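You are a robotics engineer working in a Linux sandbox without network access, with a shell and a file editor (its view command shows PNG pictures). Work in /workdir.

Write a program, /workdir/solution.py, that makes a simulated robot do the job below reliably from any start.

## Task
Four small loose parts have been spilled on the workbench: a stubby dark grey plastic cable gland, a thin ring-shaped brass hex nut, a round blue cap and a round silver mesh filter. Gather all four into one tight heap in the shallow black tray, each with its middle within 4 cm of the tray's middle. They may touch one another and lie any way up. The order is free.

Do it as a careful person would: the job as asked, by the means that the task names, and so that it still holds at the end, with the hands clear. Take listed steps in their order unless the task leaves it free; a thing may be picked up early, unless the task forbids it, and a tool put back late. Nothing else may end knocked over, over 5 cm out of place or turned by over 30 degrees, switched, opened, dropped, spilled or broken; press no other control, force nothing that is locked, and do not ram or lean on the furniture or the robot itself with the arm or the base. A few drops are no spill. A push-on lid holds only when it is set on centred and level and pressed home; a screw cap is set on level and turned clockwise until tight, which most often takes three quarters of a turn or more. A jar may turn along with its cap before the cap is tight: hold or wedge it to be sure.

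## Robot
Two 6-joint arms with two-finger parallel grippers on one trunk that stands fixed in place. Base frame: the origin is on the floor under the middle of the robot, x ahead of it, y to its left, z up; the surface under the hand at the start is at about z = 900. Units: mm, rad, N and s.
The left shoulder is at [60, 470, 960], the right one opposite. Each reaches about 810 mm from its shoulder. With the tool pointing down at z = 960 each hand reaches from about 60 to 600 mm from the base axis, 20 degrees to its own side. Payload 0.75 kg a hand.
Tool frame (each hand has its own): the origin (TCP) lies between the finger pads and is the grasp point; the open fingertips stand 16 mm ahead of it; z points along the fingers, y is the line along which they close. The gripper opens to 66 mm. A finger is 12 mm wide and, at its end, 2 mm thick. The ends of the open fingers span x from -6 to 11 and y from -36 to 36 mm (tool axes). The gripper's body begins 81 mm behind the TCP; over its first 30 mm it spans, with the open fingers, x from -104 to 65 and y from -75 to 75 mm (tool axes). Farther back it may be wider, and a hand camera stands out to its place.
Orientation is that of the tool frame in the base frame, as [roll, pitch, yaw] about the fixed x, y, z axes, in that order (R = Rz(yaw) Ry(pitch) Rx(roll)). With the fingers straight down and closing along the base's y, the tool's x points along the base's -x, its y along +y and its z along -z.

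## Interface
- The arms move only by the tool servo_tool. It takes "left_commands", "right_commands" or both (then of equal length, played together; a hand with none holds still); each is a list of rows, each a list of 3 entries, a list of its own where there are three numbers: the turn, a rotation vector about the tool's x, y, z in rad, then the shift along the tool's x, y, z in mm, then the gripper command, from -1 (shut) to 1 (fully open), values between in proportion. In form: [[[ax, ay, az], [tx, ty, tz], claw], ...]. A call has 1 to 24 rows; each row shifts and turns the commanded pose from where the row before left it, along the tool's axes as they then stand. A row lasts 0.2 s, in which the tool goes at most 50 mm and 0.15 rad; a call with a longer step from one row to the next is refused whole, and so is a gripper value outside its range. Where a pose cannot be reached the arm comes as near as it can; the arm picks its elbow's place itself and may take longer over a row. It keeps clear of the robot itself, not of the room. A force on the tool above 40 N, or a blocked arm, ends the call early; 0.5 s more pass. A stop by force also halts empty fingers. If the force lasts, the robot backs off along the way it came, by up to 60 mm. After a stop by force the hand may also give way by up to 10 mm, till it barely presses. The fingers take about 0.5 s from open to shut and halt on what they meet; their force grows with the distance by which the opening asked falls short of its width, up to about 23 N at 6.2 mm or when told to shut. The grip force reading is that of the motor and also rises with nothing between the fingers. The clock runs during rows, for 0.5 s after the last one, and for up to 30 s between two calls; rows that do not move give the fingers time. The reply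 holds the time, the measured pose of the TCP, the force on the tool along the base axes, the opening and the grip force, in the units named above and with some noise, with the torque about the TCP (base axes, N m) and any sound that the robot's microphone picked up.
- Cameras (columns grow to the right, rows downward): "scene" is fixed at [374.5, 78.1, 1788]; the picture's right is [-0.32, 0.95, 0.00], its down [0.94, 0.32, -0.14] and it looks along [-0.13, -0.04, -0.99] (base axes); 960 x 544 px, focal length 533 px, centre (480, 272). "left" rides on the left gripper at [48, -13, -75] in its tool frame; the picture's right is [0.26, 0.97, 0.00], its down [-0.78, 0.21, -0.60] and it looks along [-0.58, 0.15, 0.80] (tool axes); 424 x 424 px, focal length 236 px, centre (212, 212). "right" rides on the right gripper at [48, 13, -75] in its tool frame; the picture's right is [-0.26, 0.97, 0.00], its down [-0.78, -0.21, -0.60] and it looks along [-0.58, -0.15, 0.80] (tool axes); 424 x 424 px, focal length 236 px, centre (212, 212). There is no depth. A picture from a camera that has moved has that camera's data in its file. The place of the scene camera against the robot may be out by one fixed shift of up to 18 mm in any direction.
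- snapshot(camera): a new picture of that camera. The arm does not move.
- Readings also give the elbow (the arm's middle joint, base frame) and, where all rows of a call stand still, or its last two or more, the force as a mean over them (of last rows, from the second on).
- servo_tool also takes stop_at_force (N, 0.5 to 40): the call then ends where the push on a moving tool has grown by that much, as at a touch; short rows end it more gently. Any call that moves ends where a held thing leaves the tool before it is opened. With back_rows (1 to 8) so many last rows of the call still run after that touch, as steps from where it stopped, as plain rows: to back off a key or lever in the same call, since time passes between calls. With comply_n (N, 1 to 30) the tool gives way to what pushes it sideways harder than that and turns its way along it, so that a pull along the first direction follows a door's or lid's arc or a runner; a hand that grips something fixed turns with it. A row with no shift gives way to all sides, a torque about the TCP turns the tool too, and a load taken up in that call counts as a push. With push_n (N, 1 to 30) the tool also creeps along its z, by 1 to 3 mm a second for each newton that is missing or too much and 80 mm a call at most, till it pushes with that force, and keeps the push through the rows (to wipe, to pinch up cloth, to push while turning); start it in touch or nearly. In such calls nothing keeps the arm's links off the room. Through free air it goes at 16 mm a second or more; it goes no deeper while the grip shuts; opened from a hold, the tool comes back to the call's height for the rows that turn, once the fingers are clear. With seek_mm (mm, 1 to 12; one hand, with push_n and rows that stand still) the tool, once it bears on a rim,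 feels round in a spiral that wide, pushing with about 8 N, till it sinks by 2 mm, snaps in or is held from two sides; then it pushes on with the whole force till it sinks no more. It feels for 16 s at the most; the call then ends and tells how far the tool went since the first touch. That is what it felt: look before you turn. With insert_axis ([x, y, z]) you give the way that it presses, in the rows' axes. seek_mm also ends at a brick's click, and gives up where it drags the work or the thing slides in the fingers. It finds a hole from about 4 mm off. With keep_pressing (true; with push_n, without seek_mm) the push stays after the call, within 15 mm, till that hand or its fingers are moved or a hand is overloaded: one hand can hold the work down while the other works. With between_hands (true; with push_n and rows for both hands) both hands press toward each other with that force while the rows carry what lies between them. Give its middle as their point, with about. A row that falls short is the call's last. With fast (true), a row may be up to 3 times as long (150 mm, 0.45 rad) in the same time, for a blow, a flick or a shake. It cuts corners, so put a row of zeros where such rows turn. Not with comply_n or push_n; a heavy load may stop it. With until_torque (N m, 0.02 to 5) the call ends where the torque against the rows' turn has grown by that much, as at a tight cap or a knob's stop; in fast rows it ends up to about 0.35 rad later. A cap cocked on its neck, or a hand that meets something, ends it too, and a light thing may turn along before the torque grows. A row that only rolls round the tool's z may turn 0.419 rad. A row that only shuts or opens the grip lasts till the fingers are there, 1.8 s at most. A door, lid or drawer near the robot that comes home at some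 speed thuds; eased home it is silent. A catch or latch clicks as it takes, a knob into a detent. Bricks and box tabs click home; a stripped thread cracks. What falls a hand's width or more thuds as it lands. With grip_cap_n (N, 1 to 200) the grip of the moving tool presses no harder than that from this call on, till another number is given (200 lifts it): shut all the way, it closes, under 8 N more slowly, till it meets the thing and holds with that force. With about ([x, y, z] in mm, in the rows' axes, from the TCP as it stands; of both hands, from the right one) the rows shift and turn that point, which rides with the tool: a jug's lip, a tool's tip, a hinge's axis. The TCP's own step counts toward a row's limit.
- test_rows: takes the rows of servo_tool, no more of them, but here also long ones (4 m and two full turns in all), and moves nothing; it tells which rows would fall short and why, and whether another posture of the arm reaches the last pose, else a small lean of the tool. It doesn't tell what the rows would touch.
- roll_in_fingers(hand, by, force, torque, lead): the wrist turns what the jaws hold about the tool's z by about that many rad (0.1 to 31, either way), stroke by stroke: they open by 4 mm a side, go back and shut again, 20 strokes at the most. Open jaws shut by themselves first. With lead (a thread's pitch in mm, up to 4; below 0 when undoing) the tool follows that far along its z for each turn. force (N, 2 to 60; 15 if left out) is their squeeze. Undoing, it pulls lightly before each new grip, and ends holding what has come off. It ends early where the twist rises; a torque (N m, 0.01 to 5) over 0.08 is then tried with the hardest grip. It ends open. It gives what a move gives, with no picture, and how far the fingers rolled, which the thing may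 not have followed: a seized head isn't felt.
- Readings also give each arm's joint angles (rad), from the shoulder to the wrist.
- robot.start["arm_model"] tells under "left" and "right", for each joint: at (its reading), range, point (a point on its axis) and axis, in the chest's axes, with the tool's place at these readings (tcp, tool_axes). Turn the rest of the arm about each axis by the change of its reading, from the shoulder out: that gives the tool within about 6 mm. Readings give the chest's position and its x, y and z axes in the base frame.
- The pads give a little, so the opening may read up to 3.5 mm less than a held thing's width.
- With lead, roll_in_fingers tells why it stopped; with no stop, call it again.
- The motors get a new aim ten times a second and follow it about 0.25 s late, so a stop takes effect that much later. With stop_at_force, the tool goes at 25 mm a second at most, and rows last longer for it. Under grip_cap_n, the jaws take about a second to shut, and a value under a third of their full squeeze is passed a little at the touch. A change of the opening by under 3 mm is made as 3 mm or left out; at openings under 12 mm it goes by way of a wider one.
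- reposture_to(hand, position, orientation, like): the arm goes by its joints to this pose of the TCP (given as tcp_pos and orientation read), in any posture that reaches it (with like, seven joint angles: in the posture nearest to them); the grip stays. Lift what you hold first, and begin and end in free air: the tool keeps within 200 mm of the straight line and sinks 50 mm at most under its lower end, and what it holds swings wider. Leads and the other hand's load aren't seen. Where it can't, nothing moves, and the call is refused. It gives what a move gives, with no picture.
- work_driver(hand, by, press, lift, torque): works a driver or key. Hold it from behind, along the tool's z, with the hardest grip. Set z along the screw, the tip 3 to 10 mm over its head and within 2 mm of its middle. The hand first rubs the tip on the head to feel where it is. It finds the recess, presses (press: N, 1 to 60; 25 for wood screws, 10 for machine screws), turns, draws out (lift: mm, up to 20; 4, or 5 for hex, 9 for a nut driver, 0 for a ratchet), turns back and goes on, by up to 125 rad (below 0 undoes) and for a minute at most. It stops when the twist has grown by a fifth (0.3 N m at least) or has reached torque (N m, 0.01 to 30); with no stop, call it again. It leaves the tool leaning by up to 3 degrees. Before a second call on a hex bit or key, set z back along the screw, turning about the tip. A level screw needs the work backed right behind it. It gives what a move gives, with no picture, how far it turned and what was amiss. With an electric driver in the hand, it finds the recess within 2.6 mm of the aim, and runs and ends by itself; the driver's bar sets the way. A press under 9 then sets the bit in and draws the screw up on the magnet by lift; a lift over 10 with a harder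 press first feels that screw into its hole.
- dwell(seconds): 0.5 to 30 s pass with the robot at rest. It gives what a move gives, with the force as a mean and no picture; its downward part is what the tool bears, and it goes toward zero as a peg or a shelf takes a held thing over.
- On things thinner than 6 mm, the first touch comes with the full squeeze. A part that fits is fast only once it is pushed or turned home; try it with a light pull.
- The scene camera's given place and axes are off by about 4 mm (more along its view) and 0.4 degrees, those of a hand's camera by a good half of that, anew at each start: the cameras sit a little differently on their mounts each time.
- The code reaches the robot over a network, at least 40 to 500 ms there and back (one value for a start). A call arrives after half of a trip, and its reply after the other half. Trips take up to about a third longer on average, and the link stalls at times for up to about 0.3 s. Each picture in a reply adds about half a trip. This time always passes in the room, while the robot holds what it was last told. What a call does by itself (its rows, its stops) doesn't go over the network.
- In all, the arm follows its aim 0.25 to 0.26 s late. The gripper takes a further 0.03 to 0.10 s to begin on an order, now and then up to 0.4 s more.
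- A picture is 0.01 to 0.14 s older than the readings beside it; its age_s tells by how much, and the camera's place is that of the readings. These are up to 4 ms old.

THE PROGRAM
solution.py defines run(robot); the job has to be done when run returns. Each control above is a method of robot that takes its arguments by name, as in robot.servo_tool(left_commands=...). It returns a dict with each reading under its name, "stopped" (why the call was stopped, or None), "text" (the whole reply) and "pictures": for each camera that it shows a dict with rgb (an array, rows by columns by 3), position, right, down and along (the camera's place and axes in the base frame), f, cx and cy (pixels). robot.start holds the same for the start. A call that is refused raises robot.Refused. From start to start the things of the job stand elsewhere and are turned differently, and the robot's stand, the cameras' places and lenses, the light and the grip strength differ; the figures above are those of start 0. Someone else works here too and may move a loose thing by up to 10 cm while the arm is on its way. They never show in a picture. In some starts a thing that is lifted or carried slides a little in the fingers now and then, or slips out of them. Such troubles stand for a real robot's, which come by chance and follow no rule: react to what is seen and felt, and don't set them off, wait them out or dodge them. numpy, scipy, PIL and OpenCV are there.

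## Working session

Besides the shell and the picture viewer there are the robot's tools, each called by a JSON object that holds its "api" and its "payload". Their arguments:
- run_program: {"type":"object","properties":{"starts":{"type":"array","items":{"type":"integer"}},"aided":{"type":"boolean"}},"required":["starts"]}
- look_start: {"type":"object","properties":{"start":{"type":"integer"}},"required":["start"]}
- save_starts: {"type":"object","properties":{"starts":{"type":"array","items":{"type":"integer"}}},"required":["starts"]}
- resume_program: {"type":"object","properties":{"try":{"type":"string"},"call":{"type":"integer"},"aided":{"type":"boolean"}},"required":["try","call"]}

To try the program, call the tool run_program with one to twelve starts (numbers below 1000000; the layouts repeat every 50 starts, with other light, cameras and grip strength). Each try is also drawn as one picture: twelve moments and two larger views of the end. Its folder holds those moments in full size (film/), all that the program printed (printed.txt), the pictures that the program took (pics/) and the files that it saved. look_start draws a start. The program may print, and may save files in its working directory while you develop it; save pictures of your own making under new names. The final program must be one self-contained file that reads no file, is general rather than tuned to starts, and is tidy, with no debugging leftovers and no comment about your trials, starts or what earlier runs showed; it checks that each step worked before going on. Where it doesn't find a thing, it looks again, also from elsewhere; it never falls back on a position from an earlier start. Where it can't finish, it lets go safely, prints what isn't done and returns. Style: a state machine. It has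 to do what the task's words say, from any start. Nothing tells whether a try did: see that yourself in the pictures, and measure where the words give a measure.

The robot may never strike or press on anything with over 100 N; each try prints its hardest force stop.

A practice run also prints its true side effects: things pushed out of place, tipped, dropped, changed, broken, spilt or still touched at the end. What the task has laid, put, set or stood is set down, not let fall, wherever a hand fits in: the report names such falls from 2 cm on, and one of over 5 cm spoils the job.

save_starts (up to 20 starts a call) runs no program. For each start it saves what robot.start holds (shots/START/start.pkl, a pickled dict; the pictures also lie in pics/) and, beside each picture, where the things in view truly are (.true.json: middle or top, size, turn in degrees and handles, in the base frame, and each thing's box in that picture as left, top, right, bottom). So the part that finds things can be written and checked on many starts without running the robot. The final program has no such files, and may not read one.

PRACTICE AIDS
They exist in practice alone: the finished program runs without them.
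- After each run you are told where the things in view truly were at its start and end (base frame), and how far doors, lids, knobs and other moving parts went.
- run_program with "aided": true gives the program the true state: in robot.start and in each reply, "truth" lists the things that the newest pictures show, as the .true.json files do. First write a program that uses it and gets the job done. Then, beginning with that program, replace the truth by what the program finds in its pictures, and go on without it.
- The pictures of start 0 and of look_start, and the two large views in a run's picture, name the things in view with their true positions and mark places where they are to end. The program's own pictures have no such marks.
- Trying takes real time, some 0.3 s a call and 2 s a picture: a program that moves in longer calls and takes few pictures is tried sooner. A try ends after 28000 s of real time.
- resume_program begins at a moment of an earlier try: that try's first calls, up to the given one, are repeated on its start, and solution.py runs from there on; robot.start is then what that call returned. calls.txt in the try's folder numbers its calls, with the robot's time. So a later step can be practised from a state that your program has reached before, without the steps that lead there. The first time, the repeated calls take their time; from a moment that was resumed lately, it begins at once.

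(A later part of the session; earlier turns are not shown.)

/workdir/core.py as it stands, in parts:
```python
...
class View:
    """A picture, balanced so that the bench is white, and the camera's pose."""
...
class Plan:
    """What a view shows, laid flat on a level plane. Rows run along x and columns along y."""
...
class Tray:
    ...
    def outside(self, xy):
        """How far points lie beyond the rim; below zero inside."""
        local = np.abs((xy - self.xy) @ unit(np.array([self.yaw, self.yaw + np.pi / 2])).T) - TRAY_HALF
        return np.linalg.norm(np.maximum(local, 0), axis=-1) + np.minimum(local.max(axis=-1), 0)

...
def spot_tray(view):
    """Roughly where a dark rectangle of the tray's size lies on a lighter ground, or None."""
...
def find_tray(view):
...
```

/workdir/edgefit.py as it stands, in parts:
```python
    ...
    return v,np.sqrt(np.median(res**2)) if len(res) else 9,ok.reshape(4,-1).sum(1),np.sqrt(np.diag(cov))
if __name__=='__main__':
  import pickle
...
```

```bash
cd /workdir; cat runs/006_start0/dev.txt | cut -c1-190
```

```text
   mv 2 r goal [265.1, -675.1, 1090.0] miss [0.3, 2.1, -6.9] rot [1.2, 0.2, -0.1] tip 1066.4 w 66.0 F [-7.5, 8.8, -5.3] 
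   mv 3 l goal [265.3, 675.0, 1090.0] miss [-0.1, -0.8, -7.4] rot [-1.2, 0.1, 0.1] tip 1065.9 w 66.0 F [-6.9, -9.5, -6.5] 
SURVEY 4 t12 tray [433.0, 69.0] cap[-157.0, -70.0]/172:1.1 filter[-4.0, -126.0]/126:0.5 nut[-86.0, 139.0]/163:0.9 gland[53.0, 156.0]/165:1.7 
CHOOSE 4 t12 blue cap left pick lean 0 goal [-20.0, 17.0] lean 0 
   mv 6 l goal [416.0, 105.6, 1091.7] miss [-1.2, -0.2, -6.4] rot [1.4, 0.3, -0.1] tip 1067.7 w 66.0 F [-16.0, 15.9, -11.3] 
  calib 7 left True [-0.8, -0.4, 0.0, 3.6, 1.4, 1.2] [2.7, 4.9, 2.4] mount [-0.8, 1.3, 2.1]
   mv 8 l goal [373.3, 111.1, 1081.8] miss [-0.3, 0.9, -1.6] rot [-0.1, 0.0, -0.0] tip 1061.9 w 66.0 F [12.4, -15.8, 6.0] 
  calib 9 left True [-0.8, -0.2, -0.1, 3.5, 1.3, 1.2] [1.3, 5.3, 2.5] mount [-0.7, 1.3, 2.1]
CALIBRATE 9 t25  
   mv 10 l goal [279.9, -1.2, 986.0] miss [-0.1, 2.0, -0.6] rot [0.2, -0.2, 0.3] tip 969.3 w 66.0 F [1.5, -4.8, 6.8] 
  sight 11 z 900.0 [278.3, 2.6] corner 0 doubt 0.6 off [-2.4, 1.7] 
   mv 12 l goal [282.3, 2.5, 966.0] miss [-0.0, -1.8, 1.9] rot [-0.1, -0.1, -0.0] tip 951.9 w 47.1 F [9.7, -24.4, 3.8] 
   mv 13 l goal [282.3, 2.5, 946.0] miss [1.4, 0.1, 2.7] rot [-0.2, -0.1, -0.3] tip 932.6 w 47.1 F [2.4, -9.8, 5.6] 
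   mv 14 l goal [282.3, 2.5, 946.0] miss [0.1, -0.3, -5.4] rot [0.6, 0.2, 0.2] tip 924.3 w 47.1 F [0.6, 0.5, 4.6] 
   mv 15 l goal [282.3, 2.5, 946.0] miss [-0.4, -1.3, -3.1] rot [0.1, -0.0, 0.1] tip 926.9 w 47.1 F [9.0, -17.4, -0.7] 
  sight 16 z 900.0 [278.2, 2.9] corner 0 doubt 0.5 off [-0.3, 1.6] 
APPROACH 16 t38  
   mv 17 l goal [282.2, 2.8, 935.0] miss [0.1, -0.2, 2.7] rot [-0.1, -0.0, -0.1] tip 921.7 w 47.1 F [10.8, -24.3, 1.6] 
   mv 18 l goal [282.2, 2.8, 922.0] miss [0.6, 0.6, 1.6] rot [-0.0, -0.1, 0.0] tip 907.6 w 47.1 F [0.8, -3.7, 6.8] 
   mv 19 l goal [282.2, 2.8, 917.0] miss [0.8, 0.7, 1.1] rot [-0.0, -0.1, 0.1] tip 902.1 w 46.8 F [0.7, 1.0, 7.3] 
   mv 20 l goal [282.2, 2.8, 913.0] miss [0.9, 0.2, 5.0] rot [-0.2, -0.1, 0.1] tip 901.9 w 45.8 F [5.2, -11.2, 16.2] 
  touch 2.0 tip 901.9
   ease tip 901.9
  sight 22 z 901.9 [277.6, 2.8] corner 0 doubt 1.3 off [1.6, -0.1] 
STRADDLE 22 t47  
  grip (0.0,) w 30.6 12.4 tip 901.9
   mv 24 l goal [283.1, 3.0, 948.0] miss [0.2, -1.5, 0.3] rot [-0.1, 0.0, -0.2] tip 932.1 w 30.4 F [0.1, 0.4, -9.0] 
GRASP 24 t52  
   mv 25 l goal [415.8, 83.2, 950.0] miss [0.8, 1.6, 2.4] rot [-0.1, -0.1, 0.1] tip 936.3 w 30.4 F [-14.6, 14.9, -3.7] 
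   mv 26 l goal [415.8, 83.2, 950.0] miss [0.5, 0.6, -1.2] rot [-0.0, 0.3, -0.1] tip 932.8 w 30.4 F [-14.0, 17.8, -3.8] 
CARRY 26 t57  
   mv 27 l goal [415.8, 83.2, 924.0] miss [-1.6, 0.4, -1.1] rot [0.1, 0.1, 0.2] tip 906.9 w 30.4 F [3.8, -3.0, 6.8] 
   mv 28 l goal [415.8, 83.2, 924.0] miss [0.1, -1.1, -0.4] rot [-0.0, -0.1, -0.3] tip 907.5 w 30.4 F [-15.8, 18.2, -3.8] 
   mv 29 l goal [415.8, 83.2, 919.0] miss [0.5, -0.3, 1.8] rot [-0.2, -0.1, -0.1] tip 904.7 w 30.6 F [10.5, -13.5, 14.4] 
   mv 30 l goal [415.8, 83.2, 915.0] miss [0.8, -0.4, 5.8] rot [-0.4, -0.2, -0.1] tip 904.7 w 30.4 F [9.0, -11.7, 17.7] 
  touch 2.8 tip 904.7
   ease tip 904.8
  grip (39.4,) w 39.0 0.0 tip 904.6
   mv 33 l goal [416.2, 82.4, 961.2] miss [0.0, -0.7, 1.4] rot [-0.1, -0.0, -0.0] tip 946.4 w 39.4 F [-2.4, 1.8, -8.4] 
SET_DOWN 33 t69  
   mv 35 l goal [265.3, 675.0, 1090.0] miss [0.4, 2.3, -6.6] rot [-1.2, -0.3, 0.0] tip 1066.7 w 66.0 F [-7.6, -8.9, -4.9] 
SURVEY 36 t77 tray [434.0, 70.0] cap[-19.0, 15.0]/24:1.3 filter[-5.0, -127.0]/127:0.4 nut[-87.0, 138.0]/163:0.9 gland[51.0, 156.0]/164:1.6 ERR [-1.0, -1.0] [-2.0, -3.0] [-3.0, 2.0] [0.0, 2.0
CHOOSE 36 t77 mesh filter right pick lean 2 goal [20.0, -17.0] lean 28 
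   mv 38 r goal [410.7, -11.3, 1077.4] miss [-2.3, -2.9, -1.5] rot [-0.9, -0.3, -0.1] tip 1057.2 w 66.0 F [11.9, 14.8, 9.8] 
  calib 39 right True [0.3, -0.3, -0.1, -1.1, -0.4, -0.3] [-7.0, -3.4, -0.7] mount [-2.6, 0.5, 0.6]
   mv 40 r goal [351.7, -9.0, 1060.0] miss [0.6, -1.2, -8.7] rot [-0.6, 0.4, 0.2] tip 1032.9 w 66.0 F [10.5, 17.9, 4.8] 
  calib 41 right False [0.3, -0.3, -0.1, -1.1, -0.4, -0.3] [-7.0, -3.4, -0.7] mount [-2.6, 0.5, 0.7]
CALIBRATE 41 t92  
   mv 42 r goal [429.9, -55.8, 986.3] miss [1.5, 5.2, 2.9] rot [0.4, 0.2, -0.2] tip 972.6 w 66.0 F [-13.2, -13.5, -3.1] 
  sight 43 z 900.0 [429.4, -56.8] corner 0 doubt 0.4 off [2.4, -2.7] 
   mv 44 r goal [431.3, -54.7, 966.3] miss [-3.0, -2.2, -2.2] rot [-0.2, 0.2, -0.0] tip 947.8 w 40.0 F [23.8, 28.0, 6.8] 
   mv 45 r goal [431.7, -54.2, 946.3] miss [1.0, 0.3, 0.9] rot [-0.2, -0.2, 0.0] tip 930.8 w 40.0 F [0.7, 1.0, 6.0] 
  sight 46 z 900.0 [429.9, -56.8] corner 0 doubt 0.3 off [0.5, 0.2] 
APPROACH 46 t101  
   mv 47 r goal [432.3, -54.1, 935.3] miss [-0.4, -1.0, -3.5] rot [-0.0, 0.1, -0.0] tip 915.4 w 40.0 F [22.8, 25.9, 3.3] 
   mv 48 r goal [432.3, -54.1, 935.3] miss [-0.0, -0.8, 1.1] rot [0.1, 0.2, 0.1] tip 920.0 w 40.0 F [-18.7, -23.0, -6.3] 
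   mv 49 r goal [432.3, -54.1, 922.3] miss [0.5, 1.9, 1.6] rot [0.0, 0.0, 0.1] tip 907.6 w 40.0 F [3.2, 2.8, 7.0] 
   mv 50 r goal [432.3, -54.1, 922.3] miss [0.5, 1.3, -2.9] rot [0.1, -0.1, -0.1] tip 903.1 w 40.0 F [22.8, 26.1, 2.6] 
   mv 51 r goal [432.3, -54.1, 922.3] miss [-0.5, -1.3, 0.8] rot [-0.3, -0.2, -0.1] tip 906.7 w 40.0 F [20.5, 23.9, 1.8] 
   mv 52 r goal [432.3, -54.1, 917.3] miss [-0.9, -0.1, 2.0] rot [0.1, 0.3, 0.4] tip 902.9 w 39.9 F [-1.1, -1.3, 6.9] 
   mv 53 r goal [432.3, -54.1, 913.3] miss [-0.8, -0.1, 5.9] rot [0.3, 0.2, 0.4] tip 902.7 w 39.9 F [13.0, 13.9, 18.9] 
  touch 2.9 tip 902.7
   ease tip 902.8
  sight 55 z 902.8 [428.7, -57.4] corner 0 doubt 0.5 off [0.7, -0.1] 
STRADDLE 55 t115  
  grip (0.0,) w 23.1 13.5 tip 903.1
   mv 57 r goal [433.3, -55.7, 949.2] miss [1.5, 1.2, 2.0] rot [0.3, 0.1, 0.3] tip 934.7 w 23.1 F [-17.1, -17.9, -5.1] 
GRASP 57 t120  
   mv 58 r goal [452.4, 51.2, 952.4] miss [0.4, -3.2, 0.7] rot [-0.1, -0.2, -0.1] tip 934.6 w 23.1 F [-10.9, -16.0, -0.8] 
   mv 59 r goal [452.4, 51.2, 952.4] miss [-0.4, -0.3, -0.7] rot [0.0, -0.0, -0.3] tip 933.3 w 23.1 F [-7.4, -9.7, -1.1] 
CARRY 59 t124  
   mv 60 r goal [452.4, 51.2, 926.4] miss [-0.5, 0.6, -0.3] rot [-0.1, 0.2, 0.1] tip 907.6 w 23.1 F [3.8, 4.0, 6.2] 
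   mv 61 r goal [452.4, 51.2, 921.4] miss [0.1, 0.3, 3.8] rot [0.0, -0.3, 0.2] tip 906.8 w 23.1 F [21.7, 27.7, 2.6] 
   mv 62 r goal [452.4, 51.2, 917.4] miss [0.5, 0.9, 6.3] rot [0.6, -0.7, 0.2] tip 905.3 w 23.1 F [13.7, 19.0, 9.2] 
  touch 3.3 tip 905.3
   ease tip 905.4
  grip (32.1,) w 32.1 0.0 tip 905.6
   mv 65 r goal [452.9, 51.4, 963.4] miss [1.1, -0.9, 0.2] rot [-0.2, -0.1, -0.0] tip 945.1 w 32.1 F [-19.6, -24.9, -6.2] 
SET_DOWN 65 t136  
   mv 67 r goal [265.1, -675.1, 1090.0] miss [-0.1, -0.3, -7.8] rot [1.7, -0.3, 0.1] tip 1065.1 w 66.0 F [-7.6, 9.2, -9.1] 
SURVEY 68 t145 tray [433.0, 70.0] cap[-19.0, 15.0]/24:1.3 filter[23.0, -12.0]/26:4.4 nut[-86.0, 138.0]/162:0.8 gland[52.0, 155.0]/164:1.5 ERR [0.0, 0.0] [1.0, -0.0] [-1.0, 3.0] [2.0, 2.0] 
CHOOSE 68 t145 brass nut left pick lean 0 goal [-17.0, -20.0] lean 0 
   mv 70 l goal [350.2, 205.3, 986.0] miss [-2.7, 0.8, -3.2] rot [1.4, 0.2, 0.2] tip 966.2 w 66.0 F [2.0, -1.7, 6.3] 
  sight 71 z 900.0 [349.7, 206.9] corner 36 doubt 0.7 off [-5.3, 2.0] 
   mv 72 l goal [353.4, 205.4, 966.0] miss [0.4, -0.9, -1.8] rot [-0.3, 0.1, -0.3] tip 948.1 w 48.0 F [2.4, -2.0, 6.2] 
   mv 73 l goal [353.4, 205.4, 946.0] miss [0.4, 1.5, -0.6] rot [0.2, 0.0, 0.3] tip 929.3 w 48.0 F [2.7, -0.6, 5.3] 
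   mv 74 l goal [353.4, 205.4, 946.0] miss [1.3, -1.1, 0.9] rot [-0.2, -0.2, -0.1] tip 930.7 w 48.0 F [-7.5, 9.4, 0.3] 
   mv 75 l goal [353.4, 205.4, 946.0] miss [-1.1, 0.4, -1.5] rot [0.2, 0.2, -0.1] tip 928.5 w 48.0 F [4.0, -2.6, 1.5] 
  sight 76 z 900.0 [349.4, 208.1] corner 36 doubt 0.5 off [-0.5, 1.0] 
APPROACH 76 t162  
   mv 77 l goal [353.1, 206.6, 930.0] miss [0.4, 0.8, 1.2] rot [0.0, 0.1, 0.0] tip 915.2 w 48.0 F [0.6, -2.7, 7.0] 
   mv 78 l goal [353.1, 206.6, 922.0] miss [1.1, 1.0, 0.8] rot [-0.1, -0.2, 0.3] tip 906.8 w 48.0 F [1.5, -1.2, 6.3] 
   mv 79 l goal [353.1, 206.6, 922.0] miss [-0.8, -1.1, 0.2] rot [-0.1, -0.1, -0.1] tip 906.1 w 48.0 F [-4.4, 5.1, 1.4] 
   mv 80 l goal [353.1, 206.6, 917.0] miss [-1.1, -0.9, 2.3] rot [-0.2, -0.1, -0.2] tip 903.2 w 48.0 F [-0.5, -2.2, 10.1] 
   mv 81 l goal [353.1, 206.6, 913.0] miss [-0.9, -1.1, 6.2] rot [-0.2, -0.1, -0.4] tip 903.1 w 47.7 F [-1.5, 0.0, 17.8] 
  touch 3.2 tip 903.1
   ease tip 903.1
  sight 83 z 903.1 [348.0, 208.9] corner 36 doubt 1.2 off [1.4, 1.5] 
STRADDLE 83 t173  
  grip (0.0,) w 30.2 13.3 tip 902.9
   mv 85 l goal [352.8, 205.8, 949.3] miss [-0.2, 0.2, -3.4] rot [0.3, 0.1, 0.0] tip 929.8 w 30.2 F [0.5, 0.4, -9.5] 
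GRASP 85 t178  
   mv 86 l goal [414.3, 47.0, 950.0] miss [1.6, -1.2, 1.5] rot [0.3, -0.3, 0.2] tip 935.4 w 30.2 F [-18.6, 24.1, -6.6] 
   mv 87 l goal [414.3, 47.0, 950.0] miss [0.1, -1.1, -1.5] rot [0.2, 0.4, -0.4] tip 932.4 w 30.2 F [19.8, -27.5, 2.9] 
CARRY 87 t184  
   mv 88 l goal [414.3, 47.0, 924.0] miss [0.6, 1.4, -0.7] rot [-0.1, -0.1, 0.4] tip 907.2 w 30.2 F [20.1, -26.9, 2.3] 
   mv 89 l goal [414.3, 47.0, 924.0] miss [0.6, -0.1, 3.8] rot [-0.0, -0.1, -0.4] tip 911.8 w 30.2 F [-17.0, 23.6, -5.1] 
   mv 90 l goal [414.3, 47.0, 924.0] miss [-1.2, 0.4, -3.3] rot [0.1, 0.3, 0.3] tip 904.6 w 30.2 F [11.3, -13.0, 15.8] 
   mv 91 l goal [414.3, 47.0, 919.0] miss [-0.7, 0.2, 1.7] rot [-0.1, 0.0, 0.1] tip 904.7 w 30.2 F [8.4, -10.1, 8.3] 
   mv 92 l goal [414.3, 47.0, 915.0] miss [0.4, 0.3, 5.8] rot [-0.1, -0.4, -0.0] tip 904.7 w 30.2 F [1.8, -3.1, 16.5] 
  touch 2.8 tip 904.7
   ease tip 904.7
  grip (39.2,) w 39.3 0.0 tip 904.7
   mv 95 l goal [413.8, 48.7, 961.2] miss [-1.2, -0.7, -2.5] rot [-0.1, 0.2, -0.1] tip 942.5 w 39.3 F [-10.8, 10.5, -7.4] 
SET_DOWN 95 t198  
   mv 97 l goal [265.3, 675.0, 1090.0] miss [-5.1, 0.7, -3.9] rot [-1.7, -0.4, 0.1] tip 1069.1 w 66.0 F [-6.8, -8.4, -5.7] 
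SURVEY 98 t206 tray [431.0, 71.0] cap[-19.0, 14.0]/24:1.2 filter[23.0, -12.0]/26:4.0 nut[-16.0, -22.0]/27:0.5 gland[54.0, 154.0]/164:1.5 ERR [3.0, 0.0] [3.0, -1.0] [1.0, -1.0] [4.0, 1.0] 
CHOOSE 98 t206 cable gland left pick lean 0 goal [17.0, 20.0] lean 0 
   mv 100 l goal [488.8, 223.5, 986.0] miss [2.5, 3.0, -7.2] rot [1.4, 0.4, 0.3] tip 962.2 w 66.0 F [2.7, -1.7, 6.8] 
  sight 101 z 900.0 [485.2, 224.5] corner 16 doubt 0.7 off [0.1, -4.9] 
   mv 102 l goal [488.0, 221.7, 966.0] miss [-1.5, 1.6, -1.8] rot [-0.2, 0.2, 0.1] tip 948.1 w 36.0 F [20.7, -12.3, 2.5] 
   mv 103 l goal [488.0, 221.7, 946.0] miss [0.1, 1.0, 1.9] rot [-0.2, 0.0, -0.3] tip 931.8 w 36.0 F [3.0, -0.9, 6.5] 
  sight 104 z 900.0 [485.5, 224.7] corner 16 doubt 0.6 off [-0.7, -0.5] 
APPROACH 104 t220  
   mv 105 l goal [488.3, 221.8, 944.0] miss [-0.1, 0.8, -2.5] rot [0.5, 0.2, -0.1] tip 925.4 w 36.0 F [-0.9, 0.5, 4.5] 
   mv 106 l goal [488.3, 221.8, 922.0] miss [0.9, -3.8, 3.1] rot [-0.4, -0.2, 0.1] tip 909.0 w 36.0 F [1.8, -1.5, 6.3] 
   mv 107 l goal [488.3, 221.8, 922.0] miss [0.1, -0.8, -1.2] rot [0.2, -0.2, 0.1] tip 904.7 w 36.0 F [18.5, -13.0, 0.6] 
   mv 108 l goal [488.3, 221.8, 917.0] miss [0.3, -0.2, 3.0] rot [-0.2, 0.0, 0.0] tip 903.9 w 36.1 F [8.3, -7.2, 12.8] 
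   mv 109 l goal [488.3, 221.8, 913.0] miss [0.4, -0.2, 6.9] rot [-0.4, -0.2, 0.0] tip 903.8 w 36.1 F [8.3, -7.2, 17.2] 
  touch 3.9 tip 903.8
   ease tip 903.9
  sight 111 z 903.9 [482.8, 226.9] corner 44 doubt 2.8 off [3.9, -0.5] 
   mv 112 l goal [488.8, 221.8, 948.0] miss [-0.2, 0.3, -1.2] rot [-0.1, -0.1, -0.1] tip 930.6 w 36.0 F [0.7, -1.5, -8.5] 
   mv 113 l goal [485.7, 224.1, 947.9] miss [0.2, 0.6, 0.5] rot [0.1, 0.3, 0.4] tip 932.3 w 36.0 F [19.5, -9.8, -0.3] 
   mv 114 l goal [485.7, 224.1, 925.9] miss [0.4, 1.0, 2.6] rot [0.2, -0.2, -0.4] tip 912.4 w 36.0 F [3.6, -1.5, 6.7] 
   mv 115 l goal [485.7, 224.1, 925.9] miss [-0.5, -0.5, -2.4] rot [-0.3, -0.1, 0.1] tip 907.4 w 36.0 F [3.6, -2.0, 5.2] 
   mv 116 l goal [485.7, 224.1, 920.9] miss [0.5, -0.8, 2.1] rot [0.0, -0.3, 0.1] tip 906.9 w 36.0 F [-6.6, 5.5, 2.7] 
   mv 117 l goal [485.7, 224.1, 916.9] miss [0.3, -0.7, 3.2] rot [0.1, -0.1, 0.1] tip 904.0 w 35.8 F [8.0, -3.1, 12.6] 
   mv 118 l goal [485.7, 224.1, 912.9] miss [0.5, -0.7, 7.1] rot [0.2, -0.1, 0.1] tip 903.9 w 36.0 F [2.8, -0.9, 17.3] 
  touch 0.1 tip 903.9
   ease tip 904.1
  sight 120 z 904.1 [481.5, 227.7] corner 24 doubt 3.5 off [2.1, -0.2] 
STRADDLE 120 t245  
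  grip (0.0,) w 18.6 12.8 tip 903.9
   mv 122 l goal [483.1, 219.7, 950.1] miss [0.6, -1.6, -2.7] rot [0.5, 0.3, 0.1] tip 931.3 w 18.5 F [0.8, 0.1, -9.5] 
GRASP 122 t250  
   mv 123 l goal [451.5, 88.2, 950.0] miss [-1.9, 1.6, 3.4] rot [-0.3, -0.4, -0.0] tip 937.3 w 18.5 F [-20.2, 21.0, -5.6] 
   mv 124 l goal [451.5, 88.2, 950.0] miss [0.5, -1.3, -0.3] rot [0.1, -0.0, 0.0] tip 933.7 w 18.5 F [-21.1, 20.0, -6.2] 
CARRY 124 t254  
   mv 125 l goal [451.5, 88.2, 924.0] miss [1.9, -0.3, 2.4] rot [-0.0, 0.0, 0.2] tip 910.4 w 18.5 F [19.5, -21.1, 2.4] 
   mv 126 l goal [451.5, 88.2, 924.0] miss [0.5, 0.5, -2.5] rot [0.2, 0.0, -0.2] tip 905.5 w 18.5 F [21.1, -20.9, 2.1] 
   mv 127 l goal [451.5, 88.2, 919.0] miss [-0.5, 0.7, 2.8] rot [-0.2, -0.2, -0.1] tip 905.8 w 18.5 F [21.6, -21.2, 4.1] 
   mv 128 l goal [451.5, 88.2, 915.0] miss [-0.2, 0.4, 6.5] rot [-0.4, -0.4, -0.1] tip 905.4 w 18.5 F [7.3, -7.1, 12.3] 
  touch 3.5 tip 905.4
   ease tip 905.4
  grip (27.5,) w 27.3 0.0 tip 905.0
   mv 131 l goal [451.1, 88.2, 961.1] miss [-1.0, 0.9, 0.4] rot [0.2, 0.1, -0.2] tip 945.4 w 27.6 F [-18.6, 18.4, -7.2] 
SET_DOWN 131 t266  
   mv 133 l goal [265.3, 675.0, 1090.0] miss [-1.0, -0.5, -7.9] rot [-1.5, -0.5, -0.1] tip 1065.2 w 65.5 F [-6.5, -8.6, -6.4] 
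SURVEY 134 t274 tray [429.0, 67.0] cap[-19.0, 15.0]/24:1.2 filter[22.0, 18.0]/28:3.9 nut[-15.0, -21.0]/26:0.8 ERR [3.0, 5.0] [3.0, 34.0] [2.0, 3.0] 
CHOOSE 134 t274  
```

View /workdir/runs/006_start0/film.png

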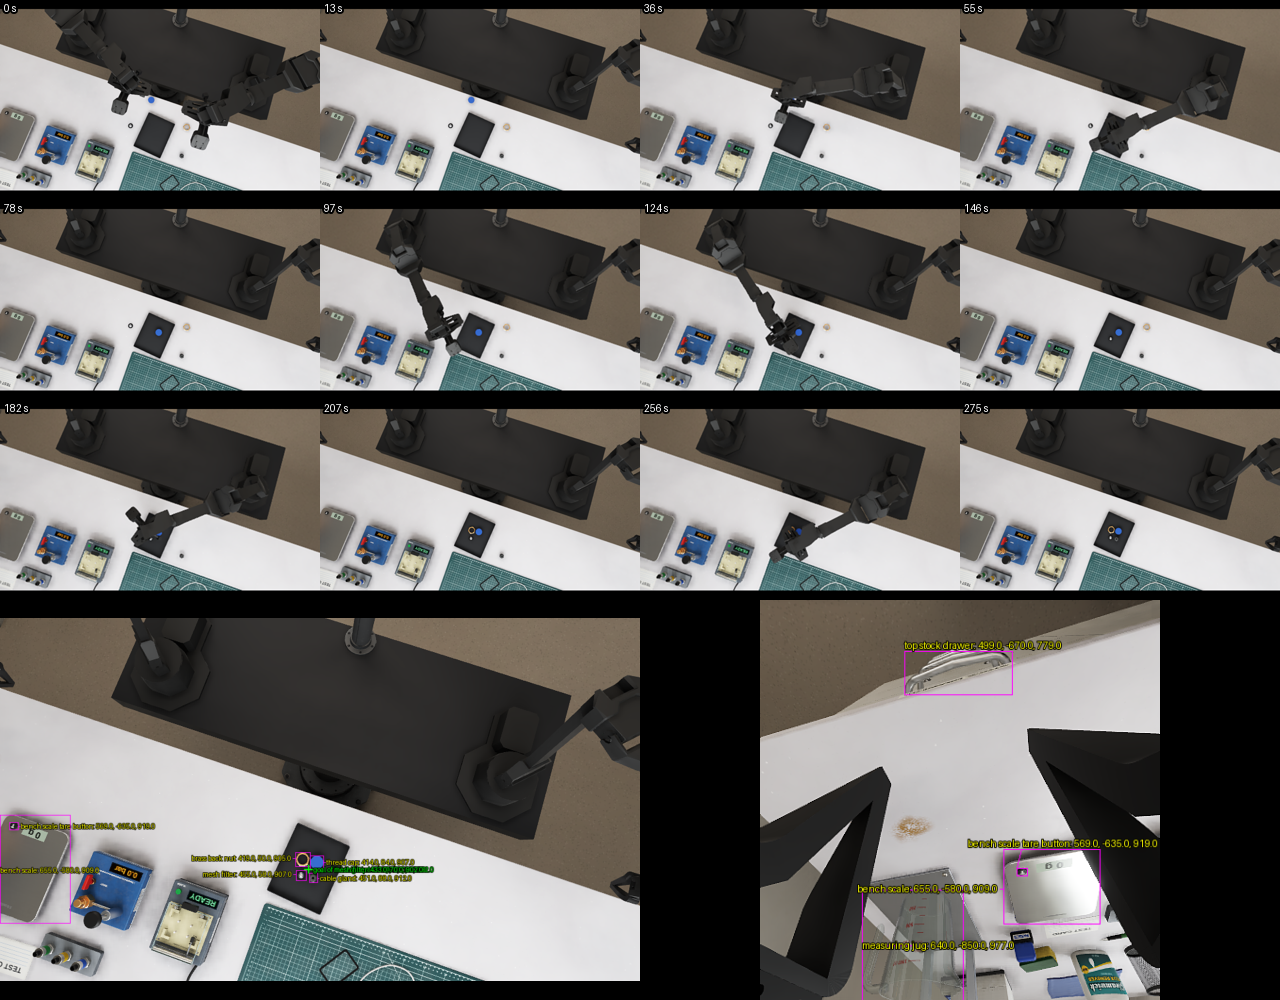

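```bash
cd /workdir; cat > mont.py <<'EOF'
import sys,pickle,numpy as np,cv2
from core import *
def mont(ims,cols,out):
    h=max(i.shape[0] for i in ims); w=max(i.shape[1] for i in ims)
    rows=(len(ims)+cols-1)//cols
    M=np.zeros((rows*h,cols*w,3),np.uint8)
    for k,i in enumerate(ims): M[k//cols*h:k//cols*h+i.shape[0],k%cols*w:k%cols*w+i.shape[1]]=i
    cv2.imwrite(out,M[...,::-1])
def lab(im,t):
    im=np.ascontiguousarray(im); cv2.putText(im,str(t),(3,14),0,0.5,(255,0,0),1); return im
def load(run): return pickle.load(open(f'/workdir/runs/{run}/log.pkl','rb'))
def view_of(e):
    v=View(e['pic'],e.get('pose'))
    if 'hidden' in e: v.hidden=e['hidden']
    return v
if __name__=='__main__':
    L={e['n']:e for e in load(sys.argv[1])}
    mont([lab(np.array(L[int(n)]['pic']['rgb'])[...,:3],n) for n in sys.argv[2:]],4,'/workdir/pics/m.png')
EOF
python mont.py 006_start0 22 41 46 55 83 101 104 111
python - <<'EOF'
import sys; sys.path.insert(0,'/workdir')
from mont import *
ims=[]
for r in('006_start0','006_start1'):
    e=[e for e in load(r) if e['cam']=='scene'][-1]
    v=view_of(e); t=find_tray(v); p=Plan(v,t.xy-110,t.xy+110,0.4)
    ims.append(np.uint8(np.clip(p.colour,0,1)**0.7*255))
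mont(ims,2,'/workdir/pics/m2.png')
EOF
grep -v '   mv' runs/006_start1/dev.txt | cut -c1-170 | head -70
```

```text
SURVEY 4 t8 tray [513.0, 10.0] cap[-132.0, -1.0]/132:0.7 filter[-82.0, -193.0]/210:0.5 nut[35.0, 157.0]/161:1.2 gland[22.0, 214.0]/216:2.3 
CHOOSE 4 t8 blue cap left pick lean 4 goal [-19.0, 18.0] lean 20 
  calib 7 left True [-0.7, -0.2, -0.2, 3.2, 0.4, -2.9] [10.2, 7.6, 1.2] mount [0.9, -1.2, -0.4]
  calib 9 left True [-0.9, -0.2, 0.3, 3.4, -0.2, -3.2] [7.2, 6.8, 2.6] mount [0.9, -1.3, -0.5]
CALIBRATE 9 t20  
  sight 11 z 900.0 [381.9, 10.8] corner 0 doubt 0.7 off [-1.6, 2.2] 
  sight 14 z 900.0 [382.0, 10.9] corner 0 doubt 0.9 off [-0.1, -0.6] 
APPROACH 14 t28  
  touch 2.0 tip 902.0
   ease tip 902.1
  sight 20 z 902.1 [381.0, 11.6] corner 0 doubt 2.2 off [2.2, -0.8] 
STRADDLE 20 t33  
  grip (0.0,) w 30.2 12.5 tip 901.9
GRASP 22 t38  
CARRY 23 t40  
  touch 2.0 tip 904.0
   ease tip 904.0
  grip (38.9,) w 38.9 0.1 tip 904.4
SET_DOWN 30 t50  
SURVEY 33 t58 tray [513.0, 10.0] cap[-16.0, 16.0]/23:0.8 filter[-83.0, -192.0]/209:0.5 nut[35.0, 157.0]/161:1.2 gland[22.0, 215.0]/216:1.8 ERR [2.0, -1.0] [-1.0, -2.0] [-
CHOOSE 33 t58 mesh filter right pick lean 0 goal [19.0, -18.0] lean 30 
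  calib 36 right True [-0.4, 0.0, -0.1, -1.0, -0.3, 3.2] [0.6, 5.9, 0.6] mount [-2.0, 2.8, -1.3]
  calib 38 right False [-0.4, 0.0, -0.1, -1.0, -0.3, 3.2] [0.6, 5.9, 0.6] mount [-2.0, 2.9, -1.3]
CALIBRATE 38 t70  
  sight 40 z 900.0 [428.3, -179.7] corner 0 doubt 0.3 off [0.5, 3.8] 
  sight 45 z 900.0 [428.5, -179.7] corner 0 doubt 0.4 off [-0.2, -0.6] 
APPROACH 45 t79  
  touch 2.4 tip 902.3
   ease tip 902.4
  sight 51 z 902.4 [427.5, -180.2] corner 0 doubt 0.5 off [1.0, 1.8] 
STRADDLE 51 t85  
  grip (0.0,) w 23.4 12.6 tip 902.2
GRASP 53 t89  
CARRY 54 t92  
  touch 3.3 tip 905.2
   ease tip 905.4
  grip (32.2,) w 32.2 0.1 tip 905.7
SET_DOWN 62 t103  
SURVEY 65 t111 tray [514.0, 10.0] cap[-14.0, 13.0]/19:0.9 filter[22.0, 215.0]/216:2.2 nut[34.0, 157.0]/161:1.2 gland[37.0, 52.0]/64:3.9 ERR [1.0, -2.0] [1.0, 227.0] [-1.0
CHOOSE 65 t111 brass nut left pick lean 8 goal [-13.0, -23.0] lean 32 
  sight 68 z 900.0 [548.2, 165.7] corner 36 doubt 1.1 off [-8.7, -2.8] 
  sight 71 z 900.0 [548.1, 166.2] corner 36 doubt 0.7 off [0.9, -0.7] 
APPROACH 71 t122  
  touch 2.2 tip 902.1
   ease tip 902.2
  sight 77 z 902.2 [546.4, 166.9] corner 36 doubt 1.1 off [2.5, 0.1] 
  touch -0.0 tip 902.1
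   ease tip 902.3
  sight 87 z 902.3 [545.9, 166.7] corner 36 doubt 1.5 off [1.4, -1.3] 
STRADDLE 87 t138  
  grip (0.0,) w 30.2 12.9 tip 902.3
GRASP 89 t142  
CARRY 91 t147  
  touch 2.2 tip 904.1
   ease tip 904.0
  grip (39.2,) w 39.0 0.1 tip 904.1
SET_DOWN 98 t156  
SURVEY 101 t164 tray [516.0, 11.0] cap[-12.0, 12.0]/17:0.8 nut[-12.0, -28.0]/31:1.1 gland[19.0, 214.0]/215:1.8 ERR [-0.0, -3.0] [-2.0, -3.0] [-2.0, 1.0] 
CHOOSE 101 t164 cable gland left pick lean 0 goal [25.0, 7.0] lean 32 
  sight 104 z 900.0 [534.7, 223.2] corner 4 doubt 0.6 off [-1.7, -4.8] 
  sight 107 z 900.0 [534.2, 224.0] corner 4 doubt 0.8 off [0.4, -0.3] 
APPROACH 107 t177  
  touch 2.1 tip 902.1
   ease tip 902.2
  sight 113 z 902.2 [531.7, 223.6] corner 8 doubt 2.0 off [2.1, 0.8] 
STRADDLE 113 t183  
  grip (0.0,) w 18.6 11.8 tip 902.2
GRASP 115 t186  
CARRY 118 t192  
  touch 4.4 tip 906.4
```

View /workdir/pics/m.png

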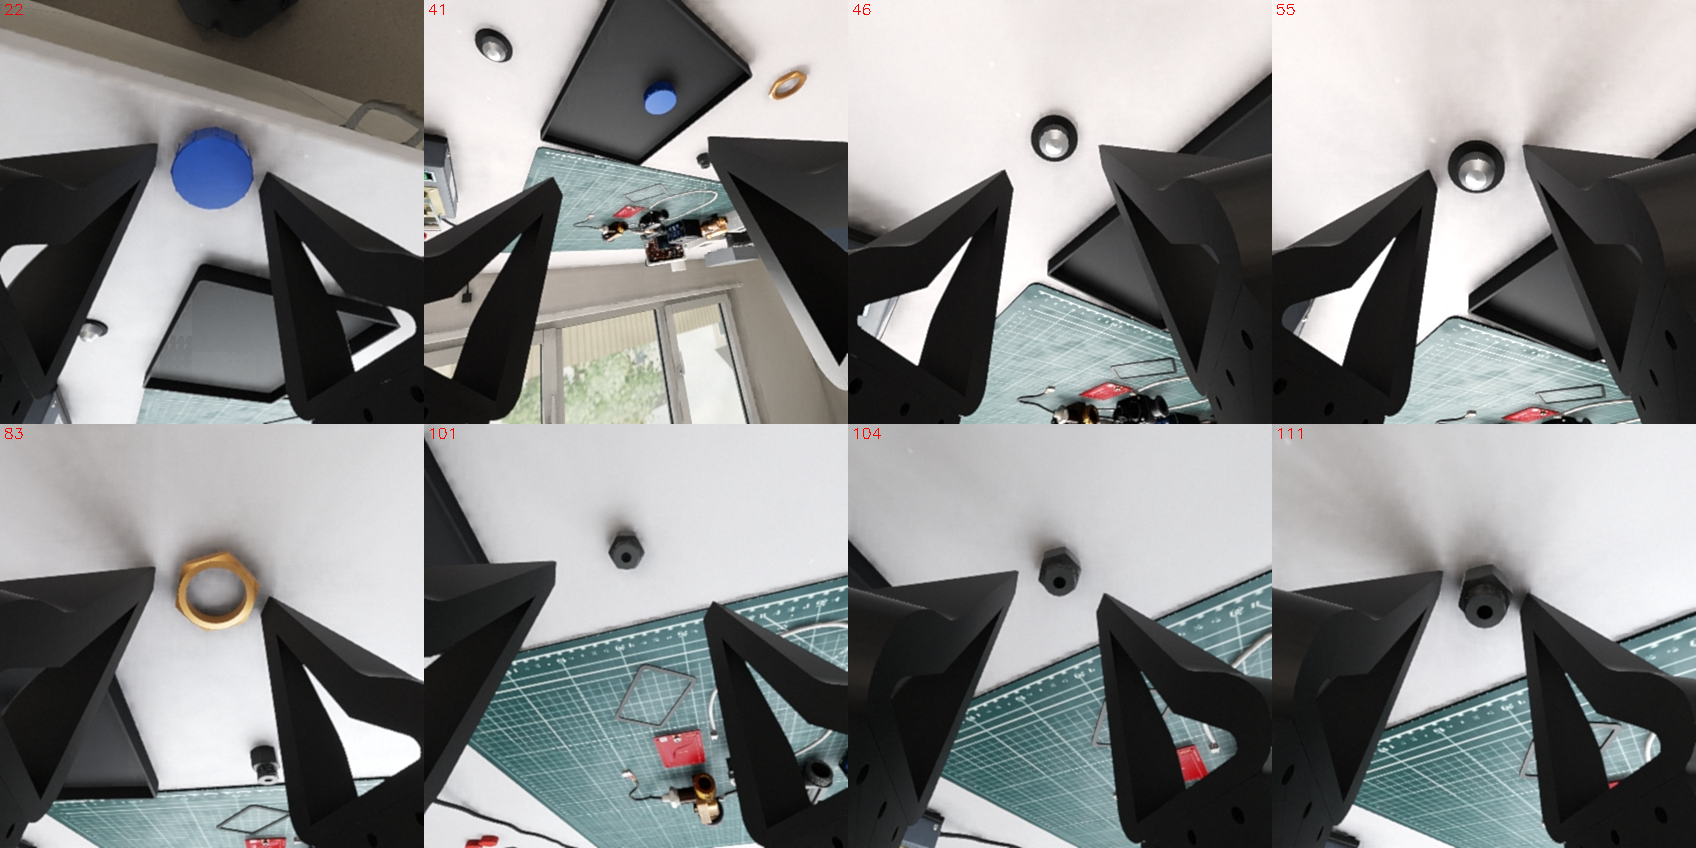

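View /workdir/pics/m2.png

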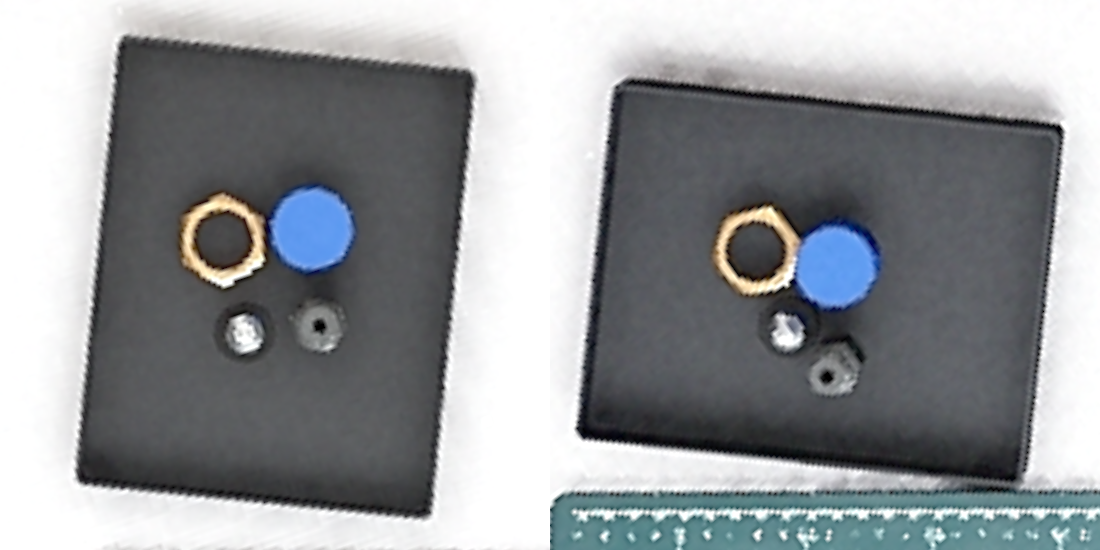

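```bash
cd /workdir; python - <<'EOF'
from mont import *
ims=[]
for r,n in(('006_start0',41),('006_start1',38),('006_start0',39),('006_start1',9)):
    e=[e for e in load(r) if e['n']==n][0]
    v=view_of(e); t=Tray(**e['tray']); a=spot_tray(v); print(a,t)
    p=Plan(v,t.xy-160,t.xy+160,1.0,906)
    print(np.percentile(p.grey[(t.outside(p.xy)<-10)&p.seen],[10,50,90]))
    im=np.uint8(np.clip(p.colour,0,1)*255); im[~p.seen]=(255,0,255); ims.append(im)
    m=np.zeros_like(im); m[p.mask['dark']&(p.grey<.38)]=(0,0,255); m[p.mask['mat']]=(0,255,0); m[p.mask['white']]=255; ims.append(m)
mont(ims,4,'pics/m.png')
EOF
```

```text
None Tray(xy=array([434.00572315,  69.86138126]), yaw=np.float64(3.0395662266477044))
[0.23619979 0.33871174 0.41768631]
None Tray(xy=array([513.27870888,   9.73489945]), yaw=np.float64(1.4670701602882952))
[0.26493016 0.37242559 0.44171714]
Tray(xy=array([438.,  72.]), yaw=np.float64(3.001966313430247)) Tray(xy=array([434.00572315,  69.86138126]), yaw=np.float64(3.0395662266477044))
[0.1810737  0.23744905 0.30265468]
Tray(xy=array([522.,   8.]), yaw=np.float64(1.3962634015954636)) Tray(xy=array([512.99671722,  10.22207565]), yaw=np.float64(1.466154997379984))
[0.22747133 0.28423676 0.35141151]
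```

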